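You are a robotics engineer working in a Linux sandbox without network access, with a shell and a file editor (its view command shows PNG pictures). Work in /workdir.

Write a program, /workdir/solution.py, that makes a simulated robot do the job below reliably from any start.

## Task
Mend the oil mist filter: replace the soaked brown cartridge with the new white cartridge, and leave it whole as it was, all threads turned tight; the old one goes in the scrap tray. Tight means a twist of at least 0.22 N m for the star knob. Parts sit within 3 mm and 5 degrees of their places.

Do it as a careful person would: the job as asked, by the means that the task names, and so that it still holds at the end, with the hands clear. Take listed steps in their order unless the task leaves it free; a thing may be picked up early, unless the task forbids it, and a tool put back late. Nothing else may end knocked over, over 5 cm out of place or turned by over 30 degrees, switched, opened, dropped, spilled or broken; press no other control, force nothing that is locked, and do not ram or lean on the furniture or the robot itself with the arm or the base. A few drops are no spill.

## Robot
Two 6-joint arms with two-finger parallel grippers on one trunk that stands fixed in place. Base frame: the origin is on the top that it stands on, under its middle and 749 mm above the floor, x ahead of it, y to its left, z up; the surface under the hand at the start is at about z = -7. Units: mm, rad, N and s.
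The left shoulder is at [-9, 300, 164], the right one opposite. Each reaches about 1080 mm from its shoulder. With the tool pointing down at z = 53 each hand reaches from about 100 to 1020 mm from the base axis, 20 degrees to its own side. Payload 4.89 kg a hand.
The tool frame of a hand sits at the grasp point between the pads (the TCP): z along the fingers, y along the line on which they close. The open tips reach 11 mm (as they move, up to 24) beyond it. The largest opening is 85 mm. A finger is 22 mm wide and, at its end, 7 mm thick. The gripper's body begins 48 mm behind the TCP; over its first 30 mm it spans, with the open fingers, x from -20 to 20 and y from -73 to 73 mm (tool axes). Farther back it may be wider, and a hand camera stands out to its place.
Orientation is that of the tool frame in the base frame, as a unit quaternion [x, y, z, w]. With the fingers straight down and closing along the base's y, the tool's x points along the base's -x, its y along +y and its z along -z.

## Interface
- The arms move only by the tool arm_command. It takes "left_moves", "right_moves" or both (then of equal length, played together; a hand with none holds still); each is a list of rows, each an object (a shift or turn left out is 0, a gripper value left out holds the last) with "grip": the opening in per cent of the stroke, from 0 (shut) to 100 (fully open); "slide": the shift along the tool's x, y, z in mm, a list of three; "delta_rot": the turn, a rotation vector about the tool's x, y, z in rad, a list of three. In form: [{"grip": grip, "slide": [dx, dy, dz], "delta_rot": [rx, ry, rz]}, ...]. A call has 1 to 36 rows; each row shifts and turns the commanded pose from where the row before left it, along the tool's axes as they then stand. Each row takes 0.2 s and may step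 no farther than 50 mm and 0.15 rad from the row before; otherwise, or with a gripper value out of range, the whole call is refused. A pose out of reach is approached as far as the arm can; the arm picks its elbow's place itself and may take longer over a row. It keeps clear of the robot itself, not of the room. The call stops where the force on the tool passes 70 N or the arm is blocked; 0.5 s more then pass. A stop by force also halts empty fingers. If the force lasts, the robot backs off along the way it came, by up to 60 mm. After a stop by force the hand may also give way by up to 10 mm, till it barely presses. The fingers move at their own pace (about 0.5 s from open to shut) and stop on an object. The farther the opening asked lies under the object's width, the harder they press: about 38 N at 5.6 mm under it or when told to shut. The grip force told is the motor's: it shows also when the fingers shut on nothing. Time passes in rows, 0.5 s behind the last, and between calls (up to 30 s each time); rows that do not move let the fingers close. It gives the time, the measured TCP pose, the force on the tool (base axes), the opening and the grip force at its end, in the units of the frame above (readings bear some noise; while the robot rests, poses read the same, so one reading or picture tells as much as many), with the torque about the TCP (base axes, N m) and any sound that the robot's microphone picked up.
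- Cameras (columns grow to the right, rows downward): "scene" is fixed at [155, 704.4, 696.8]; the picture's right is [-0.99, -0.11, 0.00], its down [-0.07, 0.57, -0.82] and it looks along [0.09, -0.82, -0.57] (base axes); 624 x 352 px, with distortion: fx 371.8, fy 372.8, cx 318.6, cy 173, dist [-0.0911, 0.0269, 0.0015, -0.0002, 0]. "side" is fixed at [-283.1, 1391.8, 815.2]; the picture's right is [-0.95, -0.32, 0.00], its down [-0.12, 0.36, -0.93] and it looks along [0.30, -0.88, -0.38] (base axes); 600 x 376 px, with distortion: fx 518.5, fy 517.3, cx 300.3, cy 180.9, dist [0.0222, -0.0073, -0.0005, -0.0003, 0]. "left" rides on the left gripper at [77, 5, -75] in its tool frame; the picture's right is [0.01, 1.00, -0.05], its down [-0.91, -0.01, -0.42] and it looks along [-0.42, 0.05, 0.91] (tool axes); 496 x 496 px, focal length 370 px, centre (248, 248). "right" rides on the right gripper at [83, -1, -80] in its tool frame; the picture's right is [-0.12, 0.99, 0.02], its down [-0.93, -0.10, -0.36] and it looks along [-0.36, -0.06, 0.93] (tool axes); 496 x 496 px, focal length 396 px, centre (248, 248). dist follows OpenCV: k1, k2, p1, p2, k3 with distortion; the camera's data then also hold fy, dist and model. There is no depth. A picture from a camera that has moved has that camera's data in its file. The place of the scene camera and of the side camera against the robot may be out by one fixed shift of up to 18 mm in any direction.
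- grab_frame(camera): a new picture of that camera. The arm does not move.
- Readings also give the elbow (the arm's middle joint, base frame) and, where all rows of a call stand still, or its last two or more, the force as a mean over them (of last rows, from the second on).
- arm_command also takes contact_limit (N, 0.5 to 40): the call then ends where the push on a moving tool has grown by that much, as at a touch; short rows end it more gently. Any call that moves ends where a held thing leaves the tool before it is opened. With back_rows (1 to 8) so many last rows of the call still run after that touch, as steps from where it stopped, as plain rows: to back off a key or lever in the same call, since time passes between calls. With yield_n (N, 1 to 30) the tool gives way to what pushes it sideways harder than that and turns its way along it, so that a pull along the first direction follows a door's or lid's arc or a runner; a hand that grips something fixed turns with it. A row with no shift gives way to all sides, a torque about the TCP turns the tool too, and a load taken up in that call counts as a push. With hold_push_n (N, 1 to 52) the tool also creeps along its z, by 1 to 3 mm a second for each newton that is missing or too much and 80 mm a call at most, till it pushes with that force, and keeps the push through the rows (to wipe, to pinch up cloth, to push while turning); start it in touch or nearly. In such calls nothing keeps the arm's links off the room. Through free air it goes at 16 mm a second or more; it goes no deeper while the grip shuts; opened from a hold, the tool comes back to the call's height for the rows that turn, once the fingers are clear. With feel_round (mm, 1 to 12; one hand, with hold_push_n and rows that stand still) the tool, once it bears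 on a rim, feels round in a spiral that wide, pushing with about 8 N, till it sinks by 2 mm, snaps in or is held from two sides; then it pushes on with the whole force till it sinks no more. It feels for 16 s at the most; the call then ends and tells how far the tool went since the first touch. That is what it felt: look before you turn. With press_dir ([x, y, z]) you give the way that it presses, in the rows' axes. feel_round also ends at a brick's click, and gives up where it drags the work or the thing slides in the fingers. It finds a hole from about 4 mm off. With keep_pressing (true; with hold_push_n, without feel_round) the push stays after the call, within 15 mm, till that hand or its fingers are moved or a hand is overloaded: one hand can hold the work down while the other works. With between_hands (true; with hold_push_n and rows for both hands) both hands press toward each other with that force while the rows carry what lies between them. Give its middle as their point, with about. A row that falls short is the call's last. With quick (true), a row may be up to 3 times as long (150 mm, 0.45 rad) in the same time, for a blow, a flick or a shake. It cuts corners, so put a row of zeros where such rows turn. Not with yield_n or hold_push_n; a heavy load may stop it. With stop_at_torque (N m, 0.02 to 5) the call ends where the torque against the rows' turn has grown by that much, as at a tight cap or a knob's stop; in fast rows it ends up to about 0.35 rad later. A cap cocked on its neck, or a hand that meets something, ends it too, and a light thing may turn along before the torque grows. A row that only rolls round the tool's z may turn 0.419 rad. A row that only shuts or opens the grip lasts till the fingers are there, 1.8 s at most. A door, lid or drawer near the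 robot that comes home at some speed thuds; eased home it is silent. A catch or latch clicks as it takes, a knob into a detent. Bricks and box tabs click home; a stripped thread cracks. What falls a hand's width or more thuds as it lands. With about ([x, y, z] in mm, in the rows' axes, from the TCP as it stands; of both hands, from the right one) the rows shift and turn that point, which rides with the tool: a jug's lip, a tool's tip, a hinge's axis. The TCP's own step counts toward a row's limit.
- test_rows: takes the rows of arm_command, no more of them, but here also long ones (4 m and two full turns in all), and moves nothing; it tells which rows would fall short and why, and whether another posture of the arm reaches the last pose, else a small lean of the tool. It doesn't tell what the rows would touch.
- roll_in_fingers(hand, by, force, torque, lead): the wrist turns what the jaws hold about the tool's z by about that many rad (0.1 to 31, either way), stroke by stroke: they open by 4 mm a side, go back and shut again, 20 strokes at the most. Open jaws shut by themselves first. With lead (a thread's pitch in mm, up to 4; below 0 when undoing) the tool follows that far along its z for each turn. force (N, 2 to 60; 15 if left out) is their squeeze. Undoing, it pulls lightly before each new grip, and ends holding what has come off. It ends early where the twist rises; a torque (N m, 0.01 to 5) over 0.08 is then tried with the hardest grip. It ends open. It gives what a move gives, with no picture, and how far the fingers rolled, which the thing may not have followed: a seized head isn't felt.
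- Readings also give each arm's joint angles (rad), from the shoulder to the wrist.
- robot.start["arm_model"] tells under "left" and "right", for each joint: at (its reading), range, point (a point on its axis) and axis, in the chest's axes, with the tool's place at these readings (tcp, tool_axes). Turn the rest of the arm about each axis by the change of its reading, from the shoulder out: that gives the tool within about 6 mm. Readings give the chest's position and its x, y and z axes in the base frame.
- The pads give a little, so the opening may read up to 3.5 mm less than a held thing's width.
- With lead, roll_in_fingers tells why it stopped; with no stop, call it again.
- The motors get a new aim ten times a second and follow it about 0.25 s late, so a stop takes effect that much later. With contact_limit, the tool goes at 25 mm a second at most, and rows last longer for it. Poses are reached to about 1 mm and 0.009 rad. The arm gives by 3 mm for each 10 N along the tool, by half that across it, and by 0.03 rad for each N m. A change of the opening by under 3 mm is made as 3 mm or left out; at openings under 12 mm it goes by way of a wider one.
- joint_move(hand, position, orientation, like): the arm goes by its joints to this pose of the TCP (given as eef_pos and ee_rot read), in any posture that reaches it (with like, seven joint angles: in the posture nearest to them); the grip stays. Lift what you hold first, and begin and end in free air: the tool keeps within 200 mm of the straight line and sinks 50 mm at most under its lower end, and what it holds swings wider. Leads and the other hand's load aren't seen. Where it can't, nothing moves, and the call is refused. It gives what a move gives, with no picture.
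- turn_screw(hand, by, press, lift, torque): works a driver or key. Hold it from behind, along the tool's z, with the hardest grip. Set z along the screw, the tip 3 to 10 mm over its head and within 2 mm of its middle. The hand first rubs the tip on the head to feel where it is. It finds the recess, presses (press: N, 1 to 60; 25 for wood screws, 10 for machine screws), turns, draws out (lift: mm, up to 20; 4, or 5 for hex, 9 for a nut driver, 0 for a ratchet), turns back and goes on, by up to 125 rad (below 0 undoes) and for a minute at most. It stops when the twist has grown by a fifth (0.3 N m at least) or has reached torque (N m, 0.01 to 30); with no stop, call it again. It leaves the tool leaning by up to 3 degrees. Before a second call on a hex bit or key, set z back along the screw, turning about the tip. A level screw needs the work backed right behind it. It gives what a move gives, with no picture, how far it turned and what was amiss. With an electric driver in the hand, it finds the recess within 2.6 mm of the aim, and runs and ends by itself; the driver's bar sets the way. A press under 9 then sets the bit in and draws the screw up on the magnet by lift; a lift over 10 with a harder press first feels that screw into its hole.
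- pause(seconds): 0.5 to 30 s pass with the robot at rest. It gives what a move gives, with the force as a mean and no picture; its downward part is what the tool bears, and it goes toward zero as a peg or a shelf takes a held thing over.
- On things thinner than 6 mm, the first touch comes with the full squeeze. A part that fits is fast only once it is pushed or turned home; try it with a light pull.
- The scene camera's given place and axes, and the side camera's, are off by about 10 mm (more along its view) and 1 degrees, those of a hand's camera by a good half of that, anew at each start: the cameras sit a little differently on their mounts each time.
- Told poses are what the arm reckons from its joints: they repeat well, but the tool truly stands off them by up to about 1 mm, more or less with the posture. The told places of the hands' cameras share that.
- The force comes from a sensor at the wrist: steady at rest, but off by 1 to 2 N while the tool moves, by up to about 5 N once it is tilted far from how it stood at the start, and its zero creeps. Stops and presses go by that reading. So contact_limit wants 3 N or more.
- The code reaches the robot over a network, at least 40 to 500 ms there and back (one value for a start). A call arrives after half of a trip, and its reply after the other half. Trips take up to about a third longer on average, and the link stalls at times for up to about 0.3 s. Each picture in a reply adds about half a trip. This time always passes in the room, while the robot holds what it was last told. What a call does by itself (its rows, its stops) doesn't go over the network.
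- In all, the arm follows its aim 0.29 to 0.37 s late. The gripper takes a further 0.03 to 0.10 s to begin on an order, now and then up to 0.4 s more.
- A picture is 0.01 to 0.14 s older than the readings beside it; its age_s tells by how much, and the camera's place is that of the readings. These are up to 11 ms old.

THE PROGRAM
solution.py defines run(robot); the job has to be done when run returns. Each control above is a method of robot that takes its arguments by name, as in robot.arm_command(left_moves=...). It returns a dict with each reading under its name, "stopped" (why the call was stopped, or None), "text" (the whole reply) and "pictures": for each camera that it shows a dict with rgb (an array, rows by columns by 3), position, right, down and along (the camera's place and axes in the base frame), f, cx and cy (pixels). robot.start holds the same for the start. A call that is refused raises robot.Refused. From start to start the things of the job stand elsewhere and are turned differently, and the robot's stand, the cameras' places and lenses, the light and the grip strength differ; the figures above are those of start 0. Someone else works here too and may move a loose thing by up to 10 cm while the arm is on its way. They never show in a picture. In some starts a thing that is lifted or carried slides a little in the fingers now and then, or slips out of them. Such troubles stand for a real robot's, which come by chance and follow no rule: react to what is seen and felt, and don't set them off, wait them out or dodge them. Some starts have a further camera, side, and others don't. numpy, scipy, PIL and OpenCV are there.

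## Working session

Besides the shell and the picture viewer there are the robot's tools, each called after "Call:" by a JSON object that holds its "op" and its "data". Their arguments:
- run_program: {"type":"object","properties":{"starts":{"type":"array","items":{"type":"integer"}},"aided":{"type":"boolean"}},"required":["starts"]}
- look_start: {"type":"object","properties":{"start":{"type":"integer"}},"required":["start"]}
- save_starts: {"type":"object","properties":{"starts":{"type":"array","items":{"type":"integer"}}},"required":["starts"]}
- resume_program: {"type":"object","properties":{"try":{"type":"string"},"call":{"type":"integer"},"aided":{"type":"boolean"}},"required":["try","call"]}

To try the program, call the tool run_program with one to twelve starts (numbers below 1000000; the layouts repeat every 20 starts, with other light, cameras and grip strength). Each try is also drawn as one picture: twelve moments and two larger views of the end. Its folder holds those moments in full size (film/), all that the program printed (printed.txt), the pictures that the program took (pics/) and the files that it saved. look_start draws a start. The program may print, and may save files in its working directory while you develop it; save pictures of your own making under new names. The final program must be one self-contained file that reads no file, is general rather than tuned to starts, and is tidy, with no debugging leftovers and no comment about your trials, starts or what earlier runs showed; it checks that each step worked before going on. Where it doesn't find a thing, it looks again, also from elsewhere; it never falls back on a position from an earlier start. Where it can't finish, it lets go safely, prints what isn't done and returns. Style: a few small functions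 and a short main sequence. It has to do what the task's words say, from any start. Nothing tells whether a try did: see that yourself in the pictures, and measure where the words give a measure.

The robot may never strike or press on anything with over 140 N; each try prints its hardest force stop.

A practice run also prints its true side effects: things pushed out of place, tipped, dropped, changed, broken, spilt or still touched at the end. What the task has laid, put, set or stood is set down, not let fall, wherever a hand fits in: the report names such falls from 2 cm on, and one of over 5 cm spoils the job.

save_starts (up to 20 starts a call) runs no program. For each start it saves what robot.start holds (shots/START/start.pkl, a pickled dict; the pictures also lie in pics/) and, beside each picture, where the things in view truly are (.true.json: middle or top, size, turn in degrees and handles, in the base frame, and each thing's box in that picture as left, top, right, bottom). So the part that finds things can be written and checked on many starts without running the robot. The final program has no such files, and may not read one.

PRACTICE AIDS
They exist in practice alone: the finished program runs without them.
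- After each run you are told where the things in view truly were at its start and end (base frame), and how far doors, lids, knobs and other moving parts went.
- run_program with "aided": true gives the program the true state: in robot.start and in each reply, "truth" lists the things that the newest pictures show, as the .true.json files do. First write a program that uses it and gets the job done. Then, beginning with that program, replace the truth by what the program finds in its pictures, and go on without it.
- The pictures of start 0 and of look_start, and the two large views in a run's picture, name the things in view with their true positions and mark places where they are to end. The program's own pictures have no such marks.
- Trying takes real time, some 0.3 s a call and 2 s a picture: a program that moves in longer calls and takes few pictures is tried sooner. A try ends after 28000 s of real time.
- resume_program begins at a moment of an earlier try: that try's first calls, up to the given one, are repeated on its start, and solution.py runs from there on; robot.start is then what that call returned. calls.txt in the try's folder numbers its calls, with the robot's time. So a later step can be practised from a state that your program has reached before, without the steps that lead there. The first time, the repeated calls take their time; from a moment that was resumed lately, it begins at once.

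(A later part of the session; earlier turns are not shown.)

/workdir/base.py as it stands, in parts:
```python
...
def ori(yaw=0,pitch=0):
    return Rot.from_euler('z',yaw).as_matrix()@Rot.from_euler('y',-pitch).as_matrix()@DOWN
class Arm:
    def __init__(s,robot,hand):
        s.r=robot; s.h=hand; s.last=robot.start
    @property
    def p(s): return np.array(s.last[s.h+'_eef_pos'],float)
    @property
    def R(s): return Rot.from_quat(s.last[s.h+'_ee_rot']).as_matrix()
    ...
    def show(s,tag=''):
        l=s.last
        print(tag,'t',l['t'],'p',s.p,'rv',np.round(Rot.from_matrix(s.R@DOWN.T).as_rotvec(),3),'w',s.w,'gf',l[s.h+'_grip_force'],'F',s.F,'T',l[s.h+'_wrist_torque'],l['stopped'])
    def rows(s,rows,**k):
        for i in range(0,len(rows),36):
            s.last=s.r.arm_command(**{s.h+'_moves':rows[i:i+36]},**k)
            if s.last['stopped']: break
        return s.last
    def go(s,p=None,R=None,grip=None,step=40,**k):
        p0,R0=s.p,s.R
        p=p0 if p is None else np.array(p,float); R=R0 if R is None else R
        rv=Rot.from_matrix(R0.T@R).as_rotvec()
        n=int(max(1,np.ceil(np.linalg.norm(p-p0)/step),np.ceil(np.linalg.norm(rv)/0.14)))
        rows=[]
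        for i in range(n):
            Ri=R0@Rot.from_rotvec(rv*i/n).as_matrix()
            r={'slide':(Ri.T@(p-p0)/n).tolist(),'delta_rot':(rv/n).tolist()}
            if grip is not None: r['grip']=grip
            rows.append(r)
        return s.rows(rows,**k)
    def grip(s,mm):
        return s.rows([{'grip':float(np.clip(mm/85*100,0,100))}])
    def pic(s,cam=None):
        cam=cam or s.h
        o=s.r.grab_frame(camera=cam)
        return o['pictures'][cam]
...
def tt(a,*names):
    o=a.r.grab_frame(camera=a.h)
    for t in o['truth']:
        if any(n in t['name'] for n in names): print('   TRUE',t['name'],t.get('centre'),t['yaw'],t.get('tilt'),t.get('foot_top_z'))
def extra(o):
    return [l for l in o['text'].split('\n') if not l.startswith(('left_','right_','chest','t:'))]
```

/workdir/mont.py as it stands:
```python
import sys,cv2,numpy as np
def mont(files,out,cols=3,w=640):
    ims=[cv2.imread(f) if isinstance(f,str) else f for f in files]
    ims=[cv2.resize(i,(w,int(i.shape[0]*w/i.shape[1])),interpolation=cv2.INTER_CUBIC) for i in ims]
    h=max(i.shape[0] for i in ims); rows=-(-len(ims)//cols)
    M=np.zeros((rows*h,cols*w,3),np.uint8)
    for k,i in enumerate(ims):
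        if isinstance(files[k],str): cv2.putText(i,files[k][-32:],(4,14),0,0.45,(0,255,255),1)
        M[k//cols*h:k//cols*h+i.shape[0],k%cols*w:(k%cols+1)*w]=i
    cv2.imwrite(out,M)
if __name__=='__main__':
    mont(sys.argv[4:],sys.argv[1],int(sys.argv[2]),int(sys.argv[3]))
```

```bash
cd /workdir; cat runs/003_start0/printed.txt
```

```text
 t 4.9 p [ 222.3 -113.7  329.8] rv [-0.002 -0.002  0.   ] w 85.3 gf 0.0 F [ 0.3 -0.4  0. ] T [0.07, 0.04, -0.01] None
zero t 5.9 p [ 222.5 -113.9  329.9] rv [ 0.    -0.002  0.   ] w 85.3 gf 0.1 F [ 0.3 -0.4  0.2] T [0.07, 0.03, -0.02] None
zero t 6.9 p [ 222.6 -113.9  329.9] rv [ 0.    -0.002  0.   ] w 85.3 gf 0.2 F [ 0.3 -0.5  0.1] T [0.08, 0.04, -0.01] None
zero t 7.9 p [ 222.5 -113.9  329.9] rv [ 0.    -0.002  0.   ] w 85.3 gf 0.1 F [ 0.5 -0.5  0.1] T [0.08, 0.06, -0.01] None
corr t 8.8 p [ 223.7 -113.8  329.8] rv [ 0.    -0.002  0.   ] w 85.3 gf 0.0 F [ 0.  -0.5  0.3] T [0.07, 0.0, -0.01] None
corr t 9.8 p [ 222.4 -113.8  329.9] rv [ 0.    -0.002  0.   ] w 85.3 gf 0.2 F [ 0.3 -0.1  0.7] T [0.02, 0.05, -0.01] None
corr t 10.8 p [ 223.7 -114.8  331. ] rv [ 0.    -0.002  0.   ] w 85.3 gf 0.1 F [ 0.2 -0.1  0.3] T [0.01, 0.04, -0.01] None
x.3 t 11.8 p [ 223.6 -114.7  330.7] rv [ 0.    -0.002  0.   ] w 85.3 gf 0.1 F [ 0.1 -0.1  0.2] T [0.0, 0.03, 0.0] None
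x.3 t 12.8 p [ 222.6 -114.9  330.7] rv [ 0.    -0.002  0.   ] w 85.3 gf 0.1 F [0.5 0.2 0.1] T [-0.03, 0.09, 0.0] None
x.3 t 13.8 p [ 222.6 -114.9  330.7] rv [ 0.    -0.002  0.   ] w 85.3 gf 0.1 F [0.6 0.2 0. ] T [-0.03, 0.1, 0.0] None
x.3 t 14.8 p [ 222.6 -114.9  330.7] rv [ 0.    -0.002  0.   ] w 85.3 gf 0.0 F [0.5 0.2 0.2] T [-0.03, 0.09, 0.0] None
z10 t 15.8 p [ 221.9 -114.8  320.2] rv [ 0.    -0.002  0.   ] w 85.3 gf 0.1 F [0.3 0.4 0.4] T [-0.04, 0.06, 0.01] None
z10 t 16.8 p [ 221.8 -114.7  310.4] rv [ 0.    -0.002  0.   ] w 85.3 gf 0.0 F [-0.1 -0.5  0. ] T [0.08, -0.01, 0.02] None
shut t 18.4 p [ 221.8 -114.8  310.4] rv [ 0.    -0.002  0.   ] w 0.0 gf 30.3 F [-0.1 -0.5  0. ] T [0.07, -0.01, 0.02] None
 t 19.6 p [ 223.4 -113.8  232.1] rv [-0.002  0.     0.   ] w 0.0 gf 30.5 F [ 0.  -0.4 -0.1] T [0.06, 0.01, 0.0] None
touch t 22.8 p [ 223.2 -113.9  221.7] rv [ 0.    -0.002  0.   ] w 0.0 gf 30.7 F [0.4 0.1 1. ] T [-0.01, 0.08, 0.02] stopped in row 13 (right hand): the force on the tool changed by as much as was asked; the commanded pose now lies on the row's line, as far along as the tool got
["right joints allow a turn about the tool's z of: [2.269, -3.665]", "stopped in row 13 (right hand): the force on the tool changed by as much as was asked; the commanded pose now lies on the row's line, as far along as the tool got"]
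 t 26.4 p [ 222.8 -113.8  201.4] rv [-0.002  0.    -0.222] w 60.8 gf 0.1 F [0.  0.1 0.3] T [-0.01, 0.0, 0.01] None
 t 27.4 p [ 222.8 -113.9  201.5] rv [-0.002  0.    -0.231] w 60.8 gf 0.0 F [-0.1  0.2  0.4] T [-0.03, -0.01, 0.02] None
   TRUE star knob [223.0, -114.0, 185.0] 47.0 0 [173.0, 198.0]
grip t 29.9 p [ 222.9 -114.   201.8] rv [-0.002  0.    -0.231] w 41.8 gf 38.6 F [-0.7 -0.5  2.4] T [0.0, 0.0, 0.01] None
["right joints allow a turn about the tool's z of: [2.094, -3.84]"]
   TRUE star knob [223.0, -114.0, 185.0] 47.0 0 [173.0, 198.0]
roll t 56.0 p [ 223.  -113.9  203. ] rv [-0.003  0.003  2.901] w 61.2 gf 0.0 F [0.4 0.  0.4] T [-0.01, 0.08, 0.0] None
['fingers rolled: -6.283', 'strokes: 3']
   TRUE star knob [223.0, -114.0, 187.0] 47.0 0 [174.0, 199.0]
roll t 91.0 p [ 223.4 -114.   205. ] rv [ 0.    -0.009  2.899] w 61.2 gf 0.1 F [ 0.1 -0.1  0.3] T [0.01, 0.03, 0.0] None
['fingers rolled: -6.283', 'strokes: 3']
   TRUE star knob [223.0, -114.0, 188.0] 47.0 0 [175.0, 200.0]
roll t 125.2 p [ 222.6 -113.9  206.2] rv [0.006 0.009 2.899] w 61.2 gf 0.0 F [ 0.  -0.5  0.5] T [0.07, 0.02, 0.0] None
['fingers rolled: -6.283', 'strokes: 3']
   TRUE star knob [223.0, -114.0, 189.0] 47.0 0 [177.0, 202.0]
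roll t 159.7 p [ 223.  -114.   207.4] rv [ 0.    -0.006  2.899] w 61.2 gf 0.1 F [ 0.2 -0.4  0.4] T [0.06, 0.05, 0.01] None
['fingers rolled: -6.283', 'strokes: 3']
   TRUE star knob [223.0, -114.0, 191.0] 46.0 0 [178.0, 203.0]
roll t 178.6 p [ 223.1 -113.8  213.1] rv [-0.     0.012 -3.034] w 42.1 gf 37.0 F [ 0.2 -0.3  0. ] T [0.05, 0.04, 0.0] it has come off its thread and is still held
['fingers rolled: -3.491', 'strokes: 2', 'stopped: it has come off its thread and is still held']
   TRUE star knob [223.0, -114.0, 196.0] -113.0 0 [183.0, 209.0]
```

```bash
cd /workdir; python3 - <<'E'
s=open('base.py').read()
s=s.replace("s.r=robot; s.h=hand; s.last=robot.start","s.r=robot; s.h=hand; s.last=robot.start\n        if 't' not in s.last: s.last=robot.pause(seconds=0.5)\n        s.sync()\n    def sync(s): s.cp,s.cR=s.p,s.R")
s=s.replace("p0,R0=s.p,s.R","p0,R0=s.cp,s.cR")
s=s.replace("        return s.rows(rows,**k)\n","        o=s.rows(rows,**k); s.cp,s.cR=p,R\n        if o['stopped'] or np.linalg.norm(s.p-p)>4: print('   sync',o['stopped'],extra(o)[-1][:200]); s.sync()\n        return o\n")
open('base.py','w').write(s)
E
cat > e3.py <<'E'
def run(robot):
    a=Arm(robot,'right'); l=Arm(robot,'left')
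    x,y=223,-114
    l.go([x+10,60,330],ori(-1.57,0.6)); l.go([x+10,30,230],ori(-1.57,1.1)); l.show('L'); l.pic()
    a.go([x,y,240]); l.pic()
    a.go([x,y,260],ori(-1.5)); a.go([x,y,260],ori(0)); a.pic()
    a.go([330,-440,260]); a.go([330,-440,45]); a.show(); a.go([330,-440,0],step=2,contact_limit=4); a.show('set'); a.grip(60); tt(a,'knob'); a.go([330,-440,260])
    a.go([x,y,260]); a.pic(); a.go([x,y,215]); a.pic(); l.pic(); a.grip(0)
    a.go([x,y,180],step=1,contact_limit=4); a.show('rod')
    a.go([x,y,215]); a.grip(60); a.go([x,y,179]); a.show(); a.pic(); l.pic(); a.grip(0); a.show('neck'); a.pic(); l.pic()
    a.go([x,y,200],step=5); a.show('lift'); tt(a,'hood','knob')
    a.go([x,y,325],step=20); a.show('lift'); tt(a,'hood'); l.pic()
    a.go([330,-340,325]); a.go([330,-340,140]); a.go([330,-340,100],step=2,contact_limit=4); a.show('set'); a.grip(60); tt(a,'hood'); a.go([330,-340,260])
    a.go([x,y,260]); a.pic(); a.go([x,y,215]); a.pic(); l.pic()
    a.go([x,y,156],grip=50); a.pic(); l.pic(); a.grip(0); a.show('ret'); a.pic(); l.pic()
    a.go([x,y,166],step=2,contact_limit=15); a.show('lift'); tt(a,'ret')
    a.go([x,y,230],step=5,contact_limit=15); a.show('lift'); tt(a,'ret'); l.pic()
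E
cat base.py e3.py > solution.py
```

```text
(no output)
```

Call:
{"op": "resume_program", "data": {"try": "003_start0", "call": 33, "aided": true}}

```text
start 0: the program ran to its end; ended at 249 s after 65 calls; force stops 0; side effects: mist retainer is still touched; picture: runs/004_start0/film.png
truly, at the start (base frame, mm): white cartridge middle [299.0, 1.0, 29.0], turned -2.0 degrees; brass retainer middle [223.0, -114.0, 134.0], turned -105.0 degrees; filter hood middle [223.0, -114.0, 111.0], turned -105.0 degrees; star knob middle [223.0, -114.0, 185.0], turned 47.0 degrees; soaked brown cartridge middle [223.0, -114.0, 88.0], turned -105.0 degrees; mist scrap top [227.0, 164.0, -3.0], turned -65.0 degrees; leaflet middle [454.0, -66.0, 120.0], turned -106.0 degrees
truly, at the end (base frame, mm): white cartridge middle [299.0, 1.0, 29.0], turned -2.0 degrees; brass retainer middle [223.0, -116.0, 208.0], turned -106.0 degrees; filter hood middle [134.0, -273.0, 33.0], turned -157.0 degrees; star knob middle [349.0, -493.0, 14.0], turned 127.0 degrees; soaked brown cartridge middle [222.0, -114.0, 88.0], turned -104.0 degrees; scrap tray middle [227.0, 164.0, 8.0], turned -65.0 degrees; leaflet middle [457.0, -64.0, 120.0], turned -105.0 degrees
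] w 42.1 gf 38.4 F [ 0.2 -0.3  0.1] T [0.05, 0.06, 0.01] None
   TRUE star knob [247.0, -305.0, 10.0] -56.0 48 [-19.0, 40.0]
   sync None right joints allow a turn about the tool's z of: [6.109, 0.0]
   sync stopped in row 15 (right hand): the force on the tool changed by as much as was asked; the commanded pose now lies on the row's line, as far along as the tool got stopped in row 15 (right hand): the force on the tool changed by as much as was asked; the commanded pose now lies on the row's line, as far along as the tool got
rod t 211.5 p [ 223.3 -114.9  203.6] rv [ 0.027 -0.065 -2.594] w 0.0 gf 30.5 F [ 0.  -0.2  0.9] T [0.06, 0.01, 0.02] stopped in row 15 (right hand): the force on the tool changed by as much as was asked; the commanded pose now lies on the row's line, as far along as the tool got
 t 214.9 p [ 222.8 -114.2  178.8] rv [ 0.024 -0.065 -2.592] w 60.1 gf 0.0 F [-0.1 -0.4  0.4] T [0.06, 0.01, 0.01] None
neck t 217.2 p [ 222.5 -113.9  178.8] rv [ 0.027 -0.062 -2.592] w 36.7 gf 38.0 F [ 0.3 -0.5  0.5] T [0.11, 0.08, 0.0] None
lift t 219.6 p [ 222.5 -113.8  199.6] rv [ 0.027 -0.062 -2.592] w 36.7 gf 37.5 F [ 0.2 -0.4 -2. ] T [0.07, 0.04, -0.01] None
   TRUE filter hood [223.0, -115.0, 132.0] -104.0 0 [72.0, 192.0]
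   TRUE star knob [231.0, -289.0, 9.0] -10.0 43 [-20.0, 39.0]
lift t 222.0 p [ 222.5 -114.2  324.9] rv [ 0.024 -0.062 -2.592] w 36.7 gf 37.0 F [ 0.  -0.5 -1. ] T [0.07, 0.03, 0.0] None
   TRUE filter hood [223.0, -115.0, 257.0] -104.0 0 [197.0, 317.0]
   sync None right joints allow a turn about the tool's z of: [6.109, 0.0]
   sync None right joints allow a turn about the tool's z of: [6.109, 0.0]
   sync None right joints allow a turn about the tool's z of: [6.109, 0.0]
set t 233.8 p [ 244.4 -163.2  293. ] rv [ 0.038 -0.106 -2.636] w 36.7 gf 37.4 F [-0.1 -0.4 -1. ] T [0.06, 0.01, 0.01] None
   TRUE filter hood [187.0, -251.0, 33.0] 24.0 90 [-12.0, 77.0]
   sync None right joints allow a turn about the tool's z of: [6.109, 0.0]
ret t 242.3 p [ 223.1 -112.6  156. ] rv [ 0.035 -0.098 -2.645] w 22.3 gf 37.7 F [-2.6  7.4  0.8] T [0.23, 0.17, 0.01] None
lift t 244.6 p [ 222.9 -112.4  165. ] rv [ 0.041 -0.098 -2.643] w 22.3 gf 38.6 F [-4.7  7.1 -4.1] T [0.27, 0.16, -0.01] None
   TRUE brass retainer [223.0, -114.0, 144.0] -106.0 3 [133.0, 155.0]
lift t 248.3 p [ 222.8 -114.4  229.5] rv [ 0.044 -0.112 -2.644] w 22.3 gf 37.8 F [ 0.2  0.1 -1.2] T [-0.01, 0.02, -0.01] None
   TRUE brass retainer [223.0, -116.0, 208.0] -106.0 4 [197.0, 220.0]
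```

```bash
cd /workdir; d=$(ls -d runs/* | tail -1); cat $d/printed.txt; ls $d/pics/*.png
```

```text
L t 183.5 p [233.2  30.3 230.3] rv [-0.855 -0.852 -1.401] w 85.3 gf 0.0 F [-3.   3.3  0.5] T [-0.19, -0.17, 0.44] None
   sync None right joints allow a turn about the tool's z of: [6.109, 0.0]
   sync None right joints allow a turn about the tool's z of: [6.109, 0.0]
   sync None right joints allow a turn about the tool's z of: [6.109, 0.0]
   sync None right joints allow a turn about the tool's z of: [6.109, 0.0]
 t 189.9 p [ 223.  -118.1  243.9] rv [ 0.008 -0.005 -2.54 ] w 42.1 gf 37.6 F [-0.3 -0.3 -0.3] T [0.06, -0.01, 0.01] None
   sync None right joints allow a turn about the tool's z of: [6.109, 0.0]
set t 200.8 p [ 225.5 -146.3  216.8] rv [ 0.03  -0.051 -2.594] w 42.1 gf 38.4 F [ 0.2 -0.3  0.1] T [0.05, 0.06, 0.01] None
   TRUE star knob [247.0, -305.0, 10.0] -56.0 48 [-19.0, 40.0]
   sync None right joints allow a turn about the tool's z of: [6.109, 0.0]
   sync stopped in row 15 (right hand): the force on the tool changed by as much as was asked; the commanded pose now lies on the row's line, as far along as the tool got stopped in row 15 (right hand): the force on the tool changed by as much as was asked; the commanded pose now lies on the row's line, as far along as the tool got
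rod t 211.5 p [ 223.3 -114.9  203.6] rv [ 0.027 -0.065 -2.594] w 0.0 gf 30.5 F [ 0.  -0.2  0.9] T [0.06, 0.01, 0.02] stopped in row 15 (right hand): the force on the tool changed by as much as was asked; the commanded pose now lies on the row's line, as far along as the tool got
 t 214.9 p [ 222.8 -114.2  178.8] rv [ 0.024 -0.065 -2.592] w 60.1 gf 0.0 F [-0.1 -0.4  0.4] T [0.06, 0.01, 0.01] None
neck t 217.2 p [ 222.5 -113.9  178.8] rv [ 0.027 -0.062 -2.592] w 36.7 gf 38.0 F [ 0.3 -0.5  0.5] T [0.11, 0.08, 0.0] None
lift t 219.6 p [ 222.5 -113.8  199.6] rv [ 0.027 -0.062 -2.592] w 36.7 gf 37.5 F [ 0.2 -0.4 -2. ] T [0.07, 0.04, -0.01] None
   TRUE filter hood [223.0, -115.0, 132.0] -104.0 0 [72.0, 192.0]
   TRUE star knob [231.0, -289.0, 9.0] -10.0 43 [-20.0, 39.0]
lift t 222.0 p [ 222.5 -114.2  324.9] rv [ 0.024 -0.062 -2.592] w 36.7 gf 37.0 F [ 0.  -0.5 -1. ] T [0.07, 0.03, 0.0] None
   TRUE filter hood [223.0, -115.0, 257.0] -104.0 0 [197.0, 317.0]
   sync None right joints allow a turn about the tool's z of: [6.109, 0.0]
   sync None right joints allow a turn about the tool's z of: [6.109, 0.0]
   sync None right joints allow a turn about the tool's z of: [6.109, 0.0]
set t 233.8 p [ 244.4 -163.2  293. ] rv [ 0.038 -0.106 -2.636] w 36.7 gf 37.4 F [-0.1 -0.4 -1. ] T [0.06, 0.01, 0.01] None
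   TRUE filter hood [187.0, -251.0, 33.0] 24.0 90 [-12.0, 77.0]
   sync None right joints allow a turn about the tool's z of: [6.109, 0.0]
ret t 242.3 p [ 223.1 -112.6  156. ] rv [ 0.035 -0.098 -2.645] w 22.3 gf 37.7 F [-2.6  7.4  0.8] T [0.23, 0.17, 0.01] None
lift t 244.6 p [ 222.9 -112.4  165. ] rv [ 0.041 -0.098 -2.643] w 22.3 gf 38.6 F [-4.7  7.1 -4.1] T [0.27, 0.16, -0.01] None
   TRUE brass retainer [223.0, -114.0, 144.0] -106.0 3 [133.0, 155.0]
lift t 248.3 p [ 222.8 -114.4  229.5] rv [ 0.044 -0.112 -2.644] w 22.3 gf 37.8 F [ 0.2  0.1 -1.2] T [-0.01, 0.02, -0.01] None
   TRUE brass retainer [223.0, -116.0, 208.0] -106.0 4 [197.0, 220.0]
runs/004_start0/pics/047_left.png
runs/004_start0/pics/049_left.png
runs/004_start0/pics/052_right.png
runs/004_start0/pics/064_right.png
runs/004_start0/pics/067_right.png
runs/004_start0/pics/069_right.png
runs/004_start0/pics/070_left.png
runs/004_start0/pics/077_right.png
runs/004_start0/pics/078_left.png
runs/004_start0/pics/080_right.png
runs/004_start0/pics/081_left.png
runs/004_start0/pics/083_right.png
runs/004_start0/pics/085_right.png
runs/004_start0/pics/086_left.png
runs/004_start0/pics/096_right.png
runs/004_start0/pics/100_right.png
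runs/004_start0/pics/102_right.png
runs/004_start0/pics/103_left.png
runs/004_start0/pics/105_right.png
runs/004_start0/pics/106_left.png
runs/004_start0/pics/108_right.png
runs/004_start0/pics/109_left.png
runs/004_start0/pics/111_right.png
runs/004_start0/pics/113_right.png
runs/004_start0/pics/114_left.png
```

```bash
cd /workdir; d=runs/004_start0/pics; python3 mont.py pics/m1.png 4 496 $d/{047_left,049_left,052_right,069_right,070_left,080_right,081_left,086_left,102_right,103_left,108_right,109_left}.png
```

```text
(no output)
```

View /workdir/pics/m1.png

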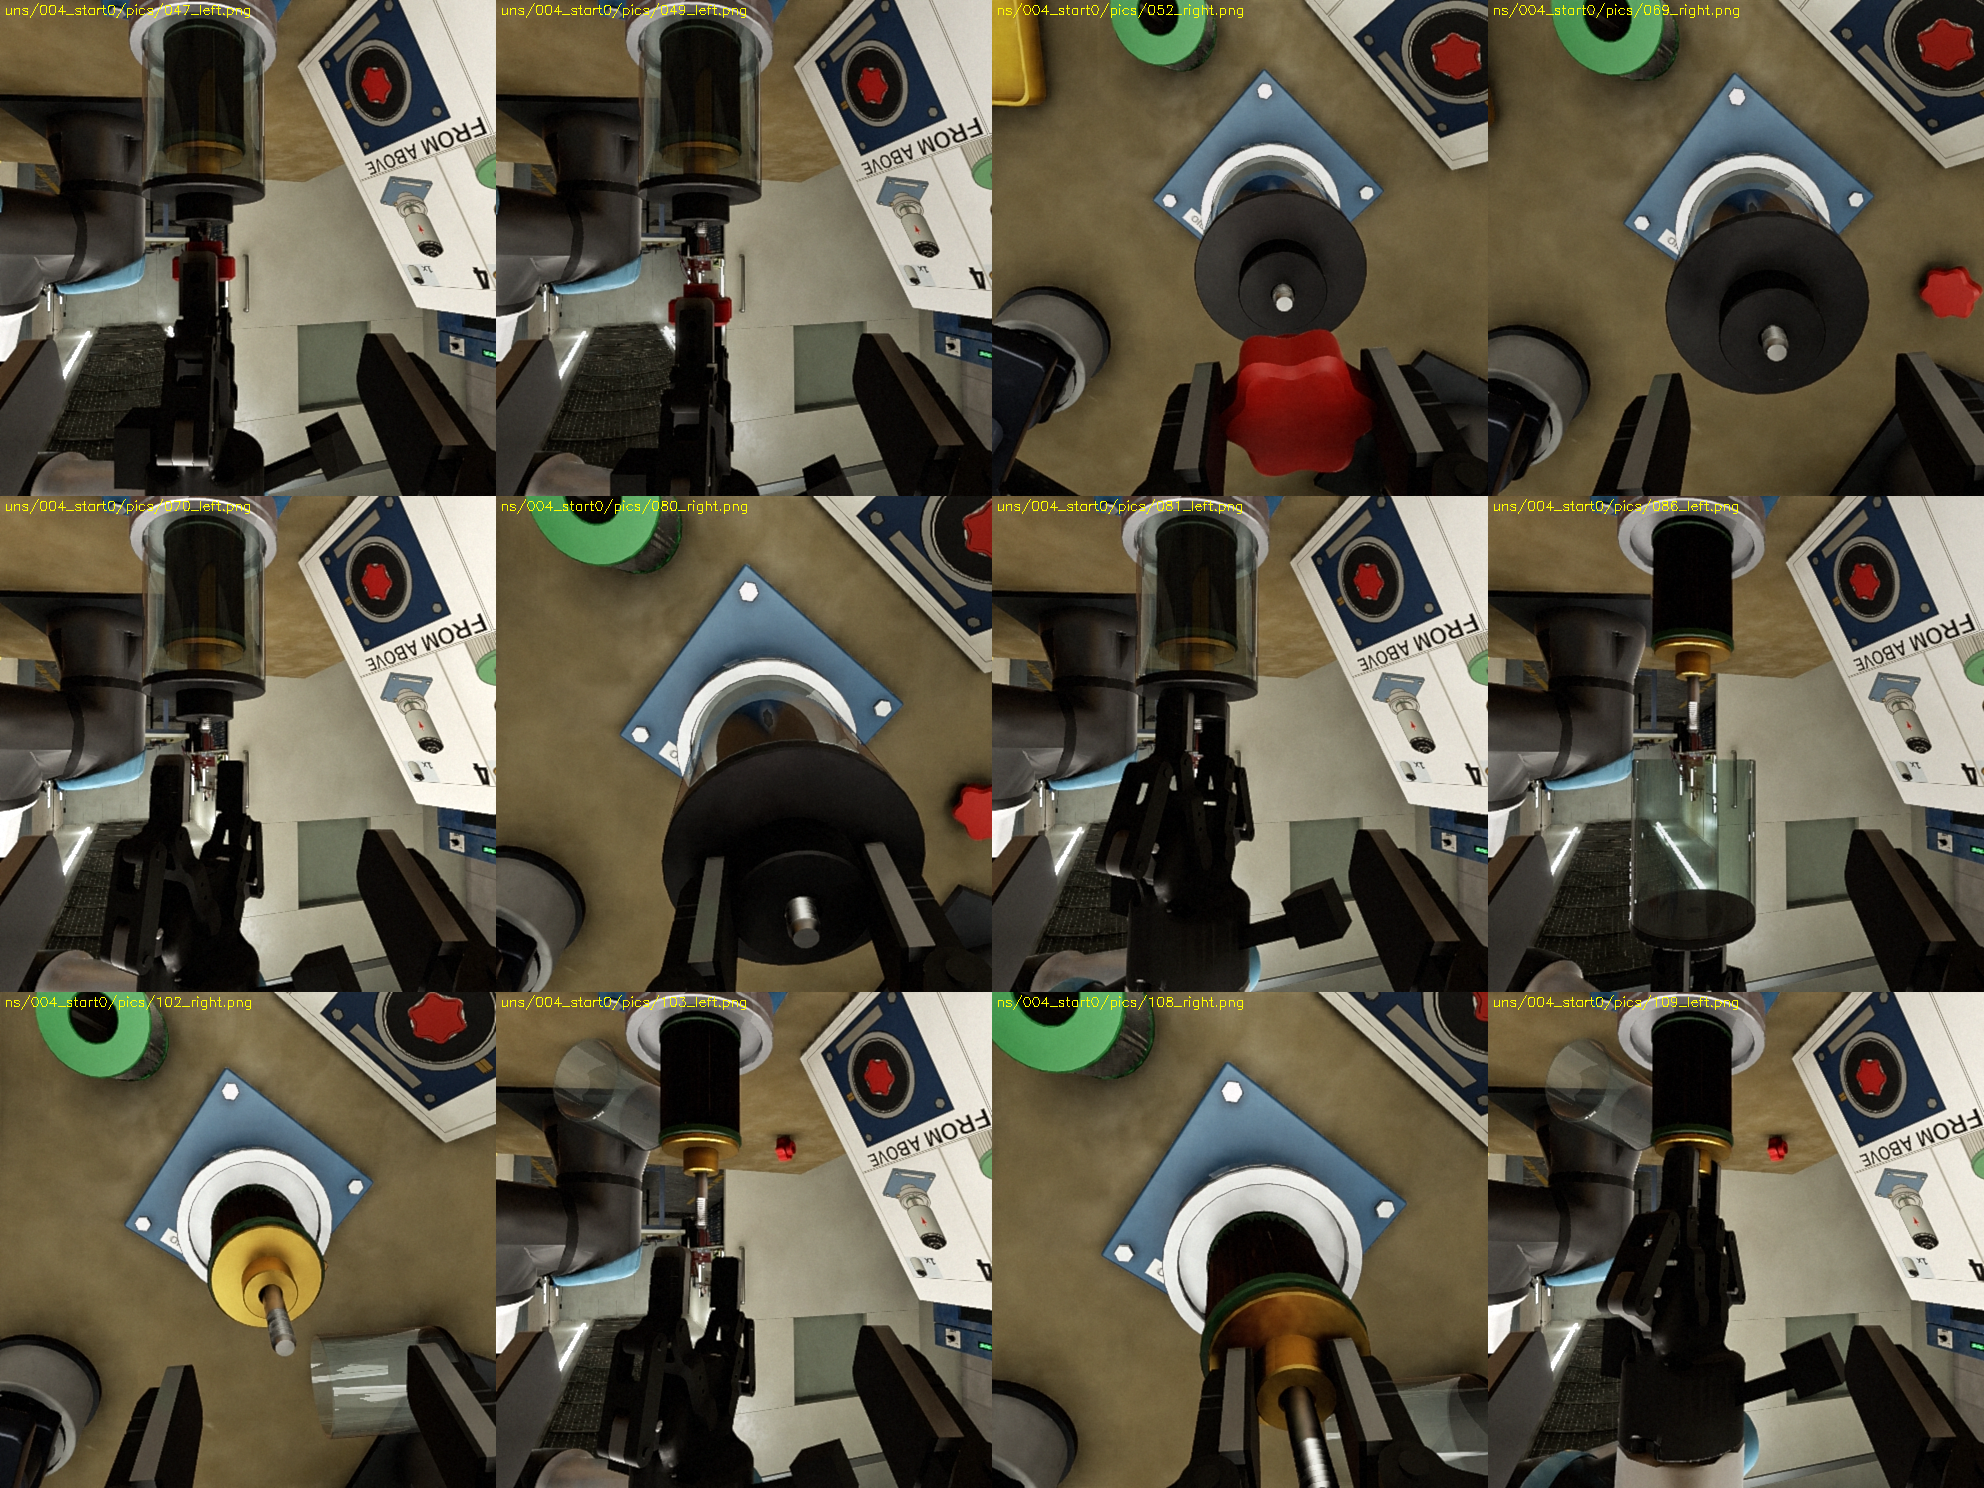

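```bash
cd /workdir; cat > aided.py <<'E'
import numpy as np, cv2, pickle
from scipy.spatial.transform import Rotation as Rot
DOWN=np.diag([-1.,1,-1])
def ori(yaw=0,pitch=0):
    return Rot.from_euler('z',yaw).as_matrix()@Rot.from_euler('y',-pitch).as_matrix()@DOWN
def extra(o):
    return [l for l in o['text'].split('\n') if not l.startswith(('left','right','chest','t:'))]
class Fail(Exception): pass
class Arm:
    def __init__(s,robot,hand):
        s.r=robot; s.h=hand; s.last=robot.start; s.T={}
        if 't' not in s.last: s.last=robot.pause(seconds=0.5)
        s.note(robot.start); s.sync()
    def note(s,o):
        for t in o.get('truth',[]): s.T[t['name']]=t
    def sync(s):
        s.cp,s.cR=s.p,s.R
        q=s.last[s.h+'_joint angles']; s.yaw=(q[0]-q[6])*(1 if s.h=='right' else -1); s.pitch=0
    @property
    def p(s): return np.array(s.last[s.h+'_eef_pos'],float)
    @property
    def R(s): return Rot.from_quat(s.last[s.h+'_ee_rot']).as_matrix()
    @property
    def w(s): return s.last[s.h+'_width']
    @property
    def F(s): return np.array(s.last[s.h+'_ft_force'])
    def show(s,tag='',name=None):
        l=s.last
        t=s.T.get(name)
        print(tag,'t',l['t'],'p',s.p,'d',np.round(s.p-s.cp,1),'yaw',round(s.yaw,2),'w',s.w,'gf',l[s.h+'_grip_force'],'F',s.F,'T',l[s.h+'_wrist_torque'],[e[:70] for e in extra(l)],
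              ('| TRUE',t['centre'],np.round(np.array(t['centre'])-s.p,1).tolist(),t['yaw'],t['tilt']) if t else '')
    def rows(s,rows,**k):
        for i in range(0,len(rows),36):
            s.last=s.r.arm_command(**{s.h+'_moves':rows[i:i+36]},**k); s.note(s.last)
            if s.last['stopped']: break
        return s.last
    def go(s,p=None,yaw=None,pitch=0,grip=None,step=40,z=None,turn=0.14,**k):
        p0,R0=s.cp,s.cR
        p=p0.copy() if p is None else np.array(p,float)
        if z is not None: p=np.r_[p[:2],z]
        yaw=s.yaw if yaw is None else yaw
        n=int(max(1,np.ceil(np.linalg.norm(p-p0)/step),np.ceil(np.hypot(yaw-s.yaw,pitch-s.pitch)/turn)))
        rows=[]; Ri=R0
        for i in range(1,n+1):
            Rn=ori(s.yaw+(yaw-s.yaw)*i/n,s.pitch+(pitch-s.pitch)*i/n)
            r={'slide':np.round(Ri.T@(p-p0)/n,5).tolist(),'delta_rot':np.round(Rot.from_matrix(Ri.T@Rn).as_rotvec(),7).tolist()}
            if grip is not None: r['grip']=grip/.85
            rows.append(r); Ri=Rn
        o=s.rows(rows,**k); s.cp,s.cR,s.yaw,s.pitch=p,Ri,yaw,pitch
        if o['stopped'] and 'as much as was asked' in o['stopped']:
            u=(p-p0)/np.linalg.norm(p-p0); s.cp=p0+u*((s.p-p0)@u)
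        elif o['stopped'] and 'stop_at_torque' in k: s.sync()
        elif o['stopped'] or np.linalg.norm(s.p-p)>6:
            s.show('FAIL'); print(o['text']); s.sync(); raise Fail()
        return o
    def grip(s,mm): return s.rows([{'grip':float(np.clip(mm/85*100,0,100))}])
    def pic(s,cam=None):
        cam=cam or s.h
        o=s.r.grab_frame(camera=cam); s.note(o)
        return o['pictures'][cam]
K,H,B,O,N='star knob','filter hood','brass retainer','soaked brown cartridge','white cartridge'
def spots(a):
    L=a.T.get('leaflet'); f=np.array(a.T[K]['centre'][:2]); out=[]
    obs=[(f,150),(np.array(a.T[N]['centre'][:2]),110),(np.array([60,-420]),270),(np.zeros(2),200),(np.array(a.T['mist scrap']['top'][:2]),150)]
    for i in range(3):
        best=None
        for x in range(100,460,10):
            for y in range(-420,330,10):
                p=np.array([x,y]); c=min(np.linalg.norm(p-o)-r for o,r in obs)
                th=np.radians(L['yaw']); d=p-L['centre'][:2]; u=abs(d@[np.cos(th),np.sin(th)])-L['size'][0]/2; v=abs(d@[-np.sin(th),np.cos(th)])-L['size'][1]/2
                c=min(c,max(u,v)-60)
                sc=min(c,10)*10-np.linalg.norm(p-f)
                if best is None or sc>best[0]: best=(sc,p,c)
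        out.append(best[1]); obs.append((best[1],110)); print('spot',best)
    return out
def run(robot):
    a=Arm(robot,'right'); l=Arm(robot,'left')
    try: job(robot,a,l)
    except Fail:
        for i in range(3):
            a.pic(); a.pic('scene'); print({n:(t.get('centre'),t.get('tilt')) for n,t in a.T.items()}); a.last=robot.pause(seconds=3); a.show('after')
def job(robot,a,l):
    l.go([300,560,430])
    a.go([300,-100,450]); a.pic()
    f=np.array(a.T[K]['centre'][:2]); tab=a.T[N]['foot_top_z'][0]; s=(a.T[H]['foot_top_z'][1]-tab)/170
    top=lambda n:a.T[n]['foot_top_z'][1]
    xy=lambda n:np.array(a.T[n]['centre'][:2])
    ht={K:24*s,H:114*s,B:18*s,O:70*s,N:70*s}; seat={H:top(H),B:top(B),O:top(O),N:top(O)}; rod=seat[H]+9*s
    off={K:6,H:21.5-11*s,B:23-12*s,O:10.5,N:10.5}; op={K:60,H:58,B:44,O:76,N:76}
    sp=dict(zip((H,K,B),spots(a))); print('scale',s)
    for yaw in (-1.2,1.2,0):
        a.go(f,yaw,z=330); a.pic(); a.go(z=top(K)+45); a.pic(); a.go(z=330)
    y0=np.radians((a.T[K]['yaw']+30)%60+120)
    a.go(f,y0,z=top(K)+45,grip=60); a.go(z=top(K)+off[K],step=10)
    for i in range(12):
        a.grip(0); a.show('grip',K)
        a.go(yaw=y0-5*np.pi/3,turn=0.4); a.show('turned',K); z=a.cp[2]+1.1
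        a.go(z=z+3,step=1); a.show('pull',K)
        if a.F[2]>-3: break
        a.go(z=z); a.grip(56); a.go(yaw=y0,turn=0.4)
    zk=z
    def carry(n,to,yaw=0):
        z=rod+25+ht[n]+off[n]
        a.go(z=a.cp[2]+30,step=6); a.show('lift',n)
        a.go(z=max(z,300),step=20); a.show('up',n); a.pic()
        a.go(to,yaw,z=a.cp[2]); a.show('carried',n); a.pic()
    def setdown(n,floor):
        z=floor+ht[n]+off[n]
        a.go(z=z+15); a.go(z=z-10,step=2,contact_limit=4); a.show('down',n); a.grip(op[n]); a.go(z=z+50,step=15); a.pic(); a.show('left',n); a.go(z=300)
    def pick(n):
        a.go(xy(n),0,z=300,grip=op[n]); a.pic(); a.go(xy(n),z=300); a.go(z=top(n)+80); a.pic(); a.show('above',n); a.go(xy(n),z=a.cp[2]); a.go(z=top(n)+off[n]+25,step=20)
        a.go(z=top(n)+off[n],step=4,contact_limit=5); a.show('at',n); a.grip(0); a.show('grip',n); a.pic()
        if a.w<10: raise Fail()
    def mount(n):
        carry(n,f)
        z=seat[n]+off[n]
        a.go(z=rod+ht[n]+off[n]+10); a.pic(); a.go(z=z-6,step=4,contact_limit=6); a.show('mounted %.1f'%(a.p[2]-z),n)
        if a.p[2]-z>3: raise Fail()
        a.pic(); a.grip(op[n]); a.go(z=rod+45,step=15); a.pic(); a.show('left',n); a.go(z=300)
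    carry(K,sp[K]); setdown(K,tab)
    for n in (H,B):
        pick(n); carry(n,sp[n]); setdown(n,tab)
    pick(O); carry(O,a.T['mist scrap']['top'][:2]); setdown(O,tab+4)
    for n in (N,B,H):
        pick(n); mount(n)
    pick(K); carry(K,f,-2.2); a.go(z=zk+15); a.pic(); a.go(z=zk-10,step=1,contact_limit=4); a.show('knob on %.1f'%(a.p[2]-zk),K)
    a.go(z=a.cp[2]-1.5)
    for i in range(12):
        o=a.go(yaw=-2.2+5*np.pi/3,turn=0.4); a.show('back',K); break
    for i in range(12):
        o=a.go(yaw=-2.2,turn=0.15,stop_at_torque=0.15); a.show('screw',K)
        if o['stopped']: break
        z=a.cp[2]-1.1
        a.grip(56); a.go(yaw=-2.2+5*np.pi/3,turn=0.4); a.grip(0); a.go(z=z)
    for i in range(25):
        a.go(yaw=a.yaw-0.02); a.show('tight',K)
        if abs(a.last['right_wrist_torque'][2])>0.4: break
    a.grip(60); a.go(z=300); a.pic(); a.show('end',K)
E
cp aided.py solution.py
```

```text
(no output)
```

Call:
{"op": "run_program", "data": {"starts": [0], "aided": true}}

```text
start 0: the program ran to its end; ended at 189 s after 91 calls; force stops 0; side effects: mist knob is still touched; picture: runs/005_start0/film.png
truly, at the start (base frame, mm): white cartridge middle [299.0, 1.0, 29.0], turned -2.0 degrees; brass retainer middle [223.0, -114.0, 134.0], turned -105.0 degrees; filter hood middle [223.0, -114.0, 111.0], turned -105.0 degrees; star knob middle [223.0, -114.0, 185.0], turned 47.0 degrees; soaked brown cartridge middle [223.0, -114.0, 88.0], turned -105.0 degrees; mist scrap top [227.0, 164.0, -3.0], turned -65.0 degrees; leaflet middle [454.0, -66.0, 120.0], turned -106.0 degrees
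truly, at the end (base frame, mm): white cartridge middle [299.0, 1.0, 29.0], turned -2.0 degrees; brass retainer middle [223.0, -114.0, 134.0], turned -105.0 degrees; filter hood middle [223.0, -114.0, 111.0], turned -105.0 degrees; star knob middle [223.0, -114.0, 183.0], turned -142.0 degrees; soaked brown cartridge middle [223.0, -114.0, 88.0], turned -105.0 degrees; mist scrap top [227.0, 164.0, -3.0], turned -65.0 degrees; leaflet middle [454.0, -66.0, 120.0], turned -106.0 degrees; scrap tray middle [227.0, 164.0, 8.0], turned -65.0 degrees
 ('| TRUE', [223.0, -114.0, 183.0], [-0.7, 0.3, -33.1], -142.0, 0)
FAIL t 175.8 p [ 224.7 -115.4  220. ] d [ 1.7 -1.4  5. ] yaw -2.84 w 0.0 gf 28.6 F [-0.2 -0.7  3.3] T [0.03, 0.11, -0.01] ['stopped in row 3 (right hand): the held thing left the tool; the comma'] 
t: 175.8
left_eef_pos: [300.0, 560.1, 429.5]
left_ee_rot: [-0.001, 1.0, 0.0, 0.0]
left_ft_force: [-0.2, 0.0, 0.1]
left_wrist_torque: [0.0, -0.01, -0.01]
left_width: 85.3
left_grip_force: 0.0
left_joint angles: [-1.031, -0.546, 0.0, 1.74, 1.194, 1.571, -1.03]
left_elbow: [-46.9, 227.0, 526.9]
right_eef_pos: [224.7, -115.4, 220.0]
right_ee_rot: [0.964, -0.266, 0.0, -0.001]
right_ft_force: [-0.2, -0.7, 3.3]
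right_wrist_torque: [0.03, 0.11, -0.01]
right_width: 0.0
right_grip_force: 28.6
right_joint angles: [0.675, -0.389, 0.0, 2.206, 1.817, 1.569, -1.929]
right_elbow: [-70.1, -515.0, 557.0]
right joints allow a turn about the tool's z of: [4.887, -1.047]
chest position: [-0.1, 0.1, 164.2]
chest axes: [[1.0, 0.0, 0.0], [0.0, 1.0, 0.0], [0.0, 0.0, 1.0]]
stopped in row 3 (right hand): the held thing left the tool; the commanded pose is now the measured one
{'white cartridge': ([299.0, 1.0, 29.0], 0), 'brass retainer': ([223.0, -114.0, 134.0], 0), 'filter hood': ([223.0, -114.0, 111.0], 0), 'star knob': ([223.0, -114.0, 183.0], 0), 'soaked brown cartridge': ([223.0, -114.0, 88.0], 0), 'mist scrap': (None, None), 'leaflet': ([454.0, -66.0, 120.0], 0), 'scrap tray': ([227.0, 164.0, 8.0], 0)}
after t 180.0 p [ 224.8 -115.4  220. ] d [0.1 0.  0. ] yaw 2.6 w 0.0 gf 28.0 F [ 0.  -0.2  1.6] T [-0.01, 0.09, -0.01] [] 
{'white cartridge': ([299.0, 1.0, 29.0], 0), 'brass retainer': ([223.0, -114.0, 134.0], 0), 'filter hood': ([223.0, -114.0, 111.0], 0), 'star knob': ([223.0, -114.0, 183.0], 0), 'soaked brown cartridge': ([223.0, -114.0, 88.0], 0), 'mist scrap': (None, None), 'leaflet': ([454.0, -66.0, 120.0], 0), 'scrap tray': ([227.0, 164.0, 8.0], 0)}
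after t 184.2 p [ 224.8 -115.4  220. ] d [0.1 0.  0. ] yaw 2.6 w 0.0 gf 27.4 F [0.3 0.1 1.6] T [0.0, 0.12, 0.0] [] 
{'white cartridge': ([299.0, 1.0, 29.0], 0), 'brass retainer': ([223.0, -114.0, 134.0], 0), 'filter hood': ([223.0, -114.0, 111.0], 0), 'star knob': ([223.0, -114.0, 183.0], 0), 'soaked brown cartridge': ([223.0, -114.0, 88.0], 0), 'mist scrap': (None, None), 'leaflet': ([454.0, -66.0, 120.0], 0), 'scrap tray': ([227.0, 164.0, 8.0], 0)}
after t 188.4 p [ 224.8 -115.4  220. ] d [0.1 0.  0. ] yaw 2.6 w 0.0 gf 28.2 F [0.5 0.1 1.3] T [0.01, 0.13, 0.0] []
```

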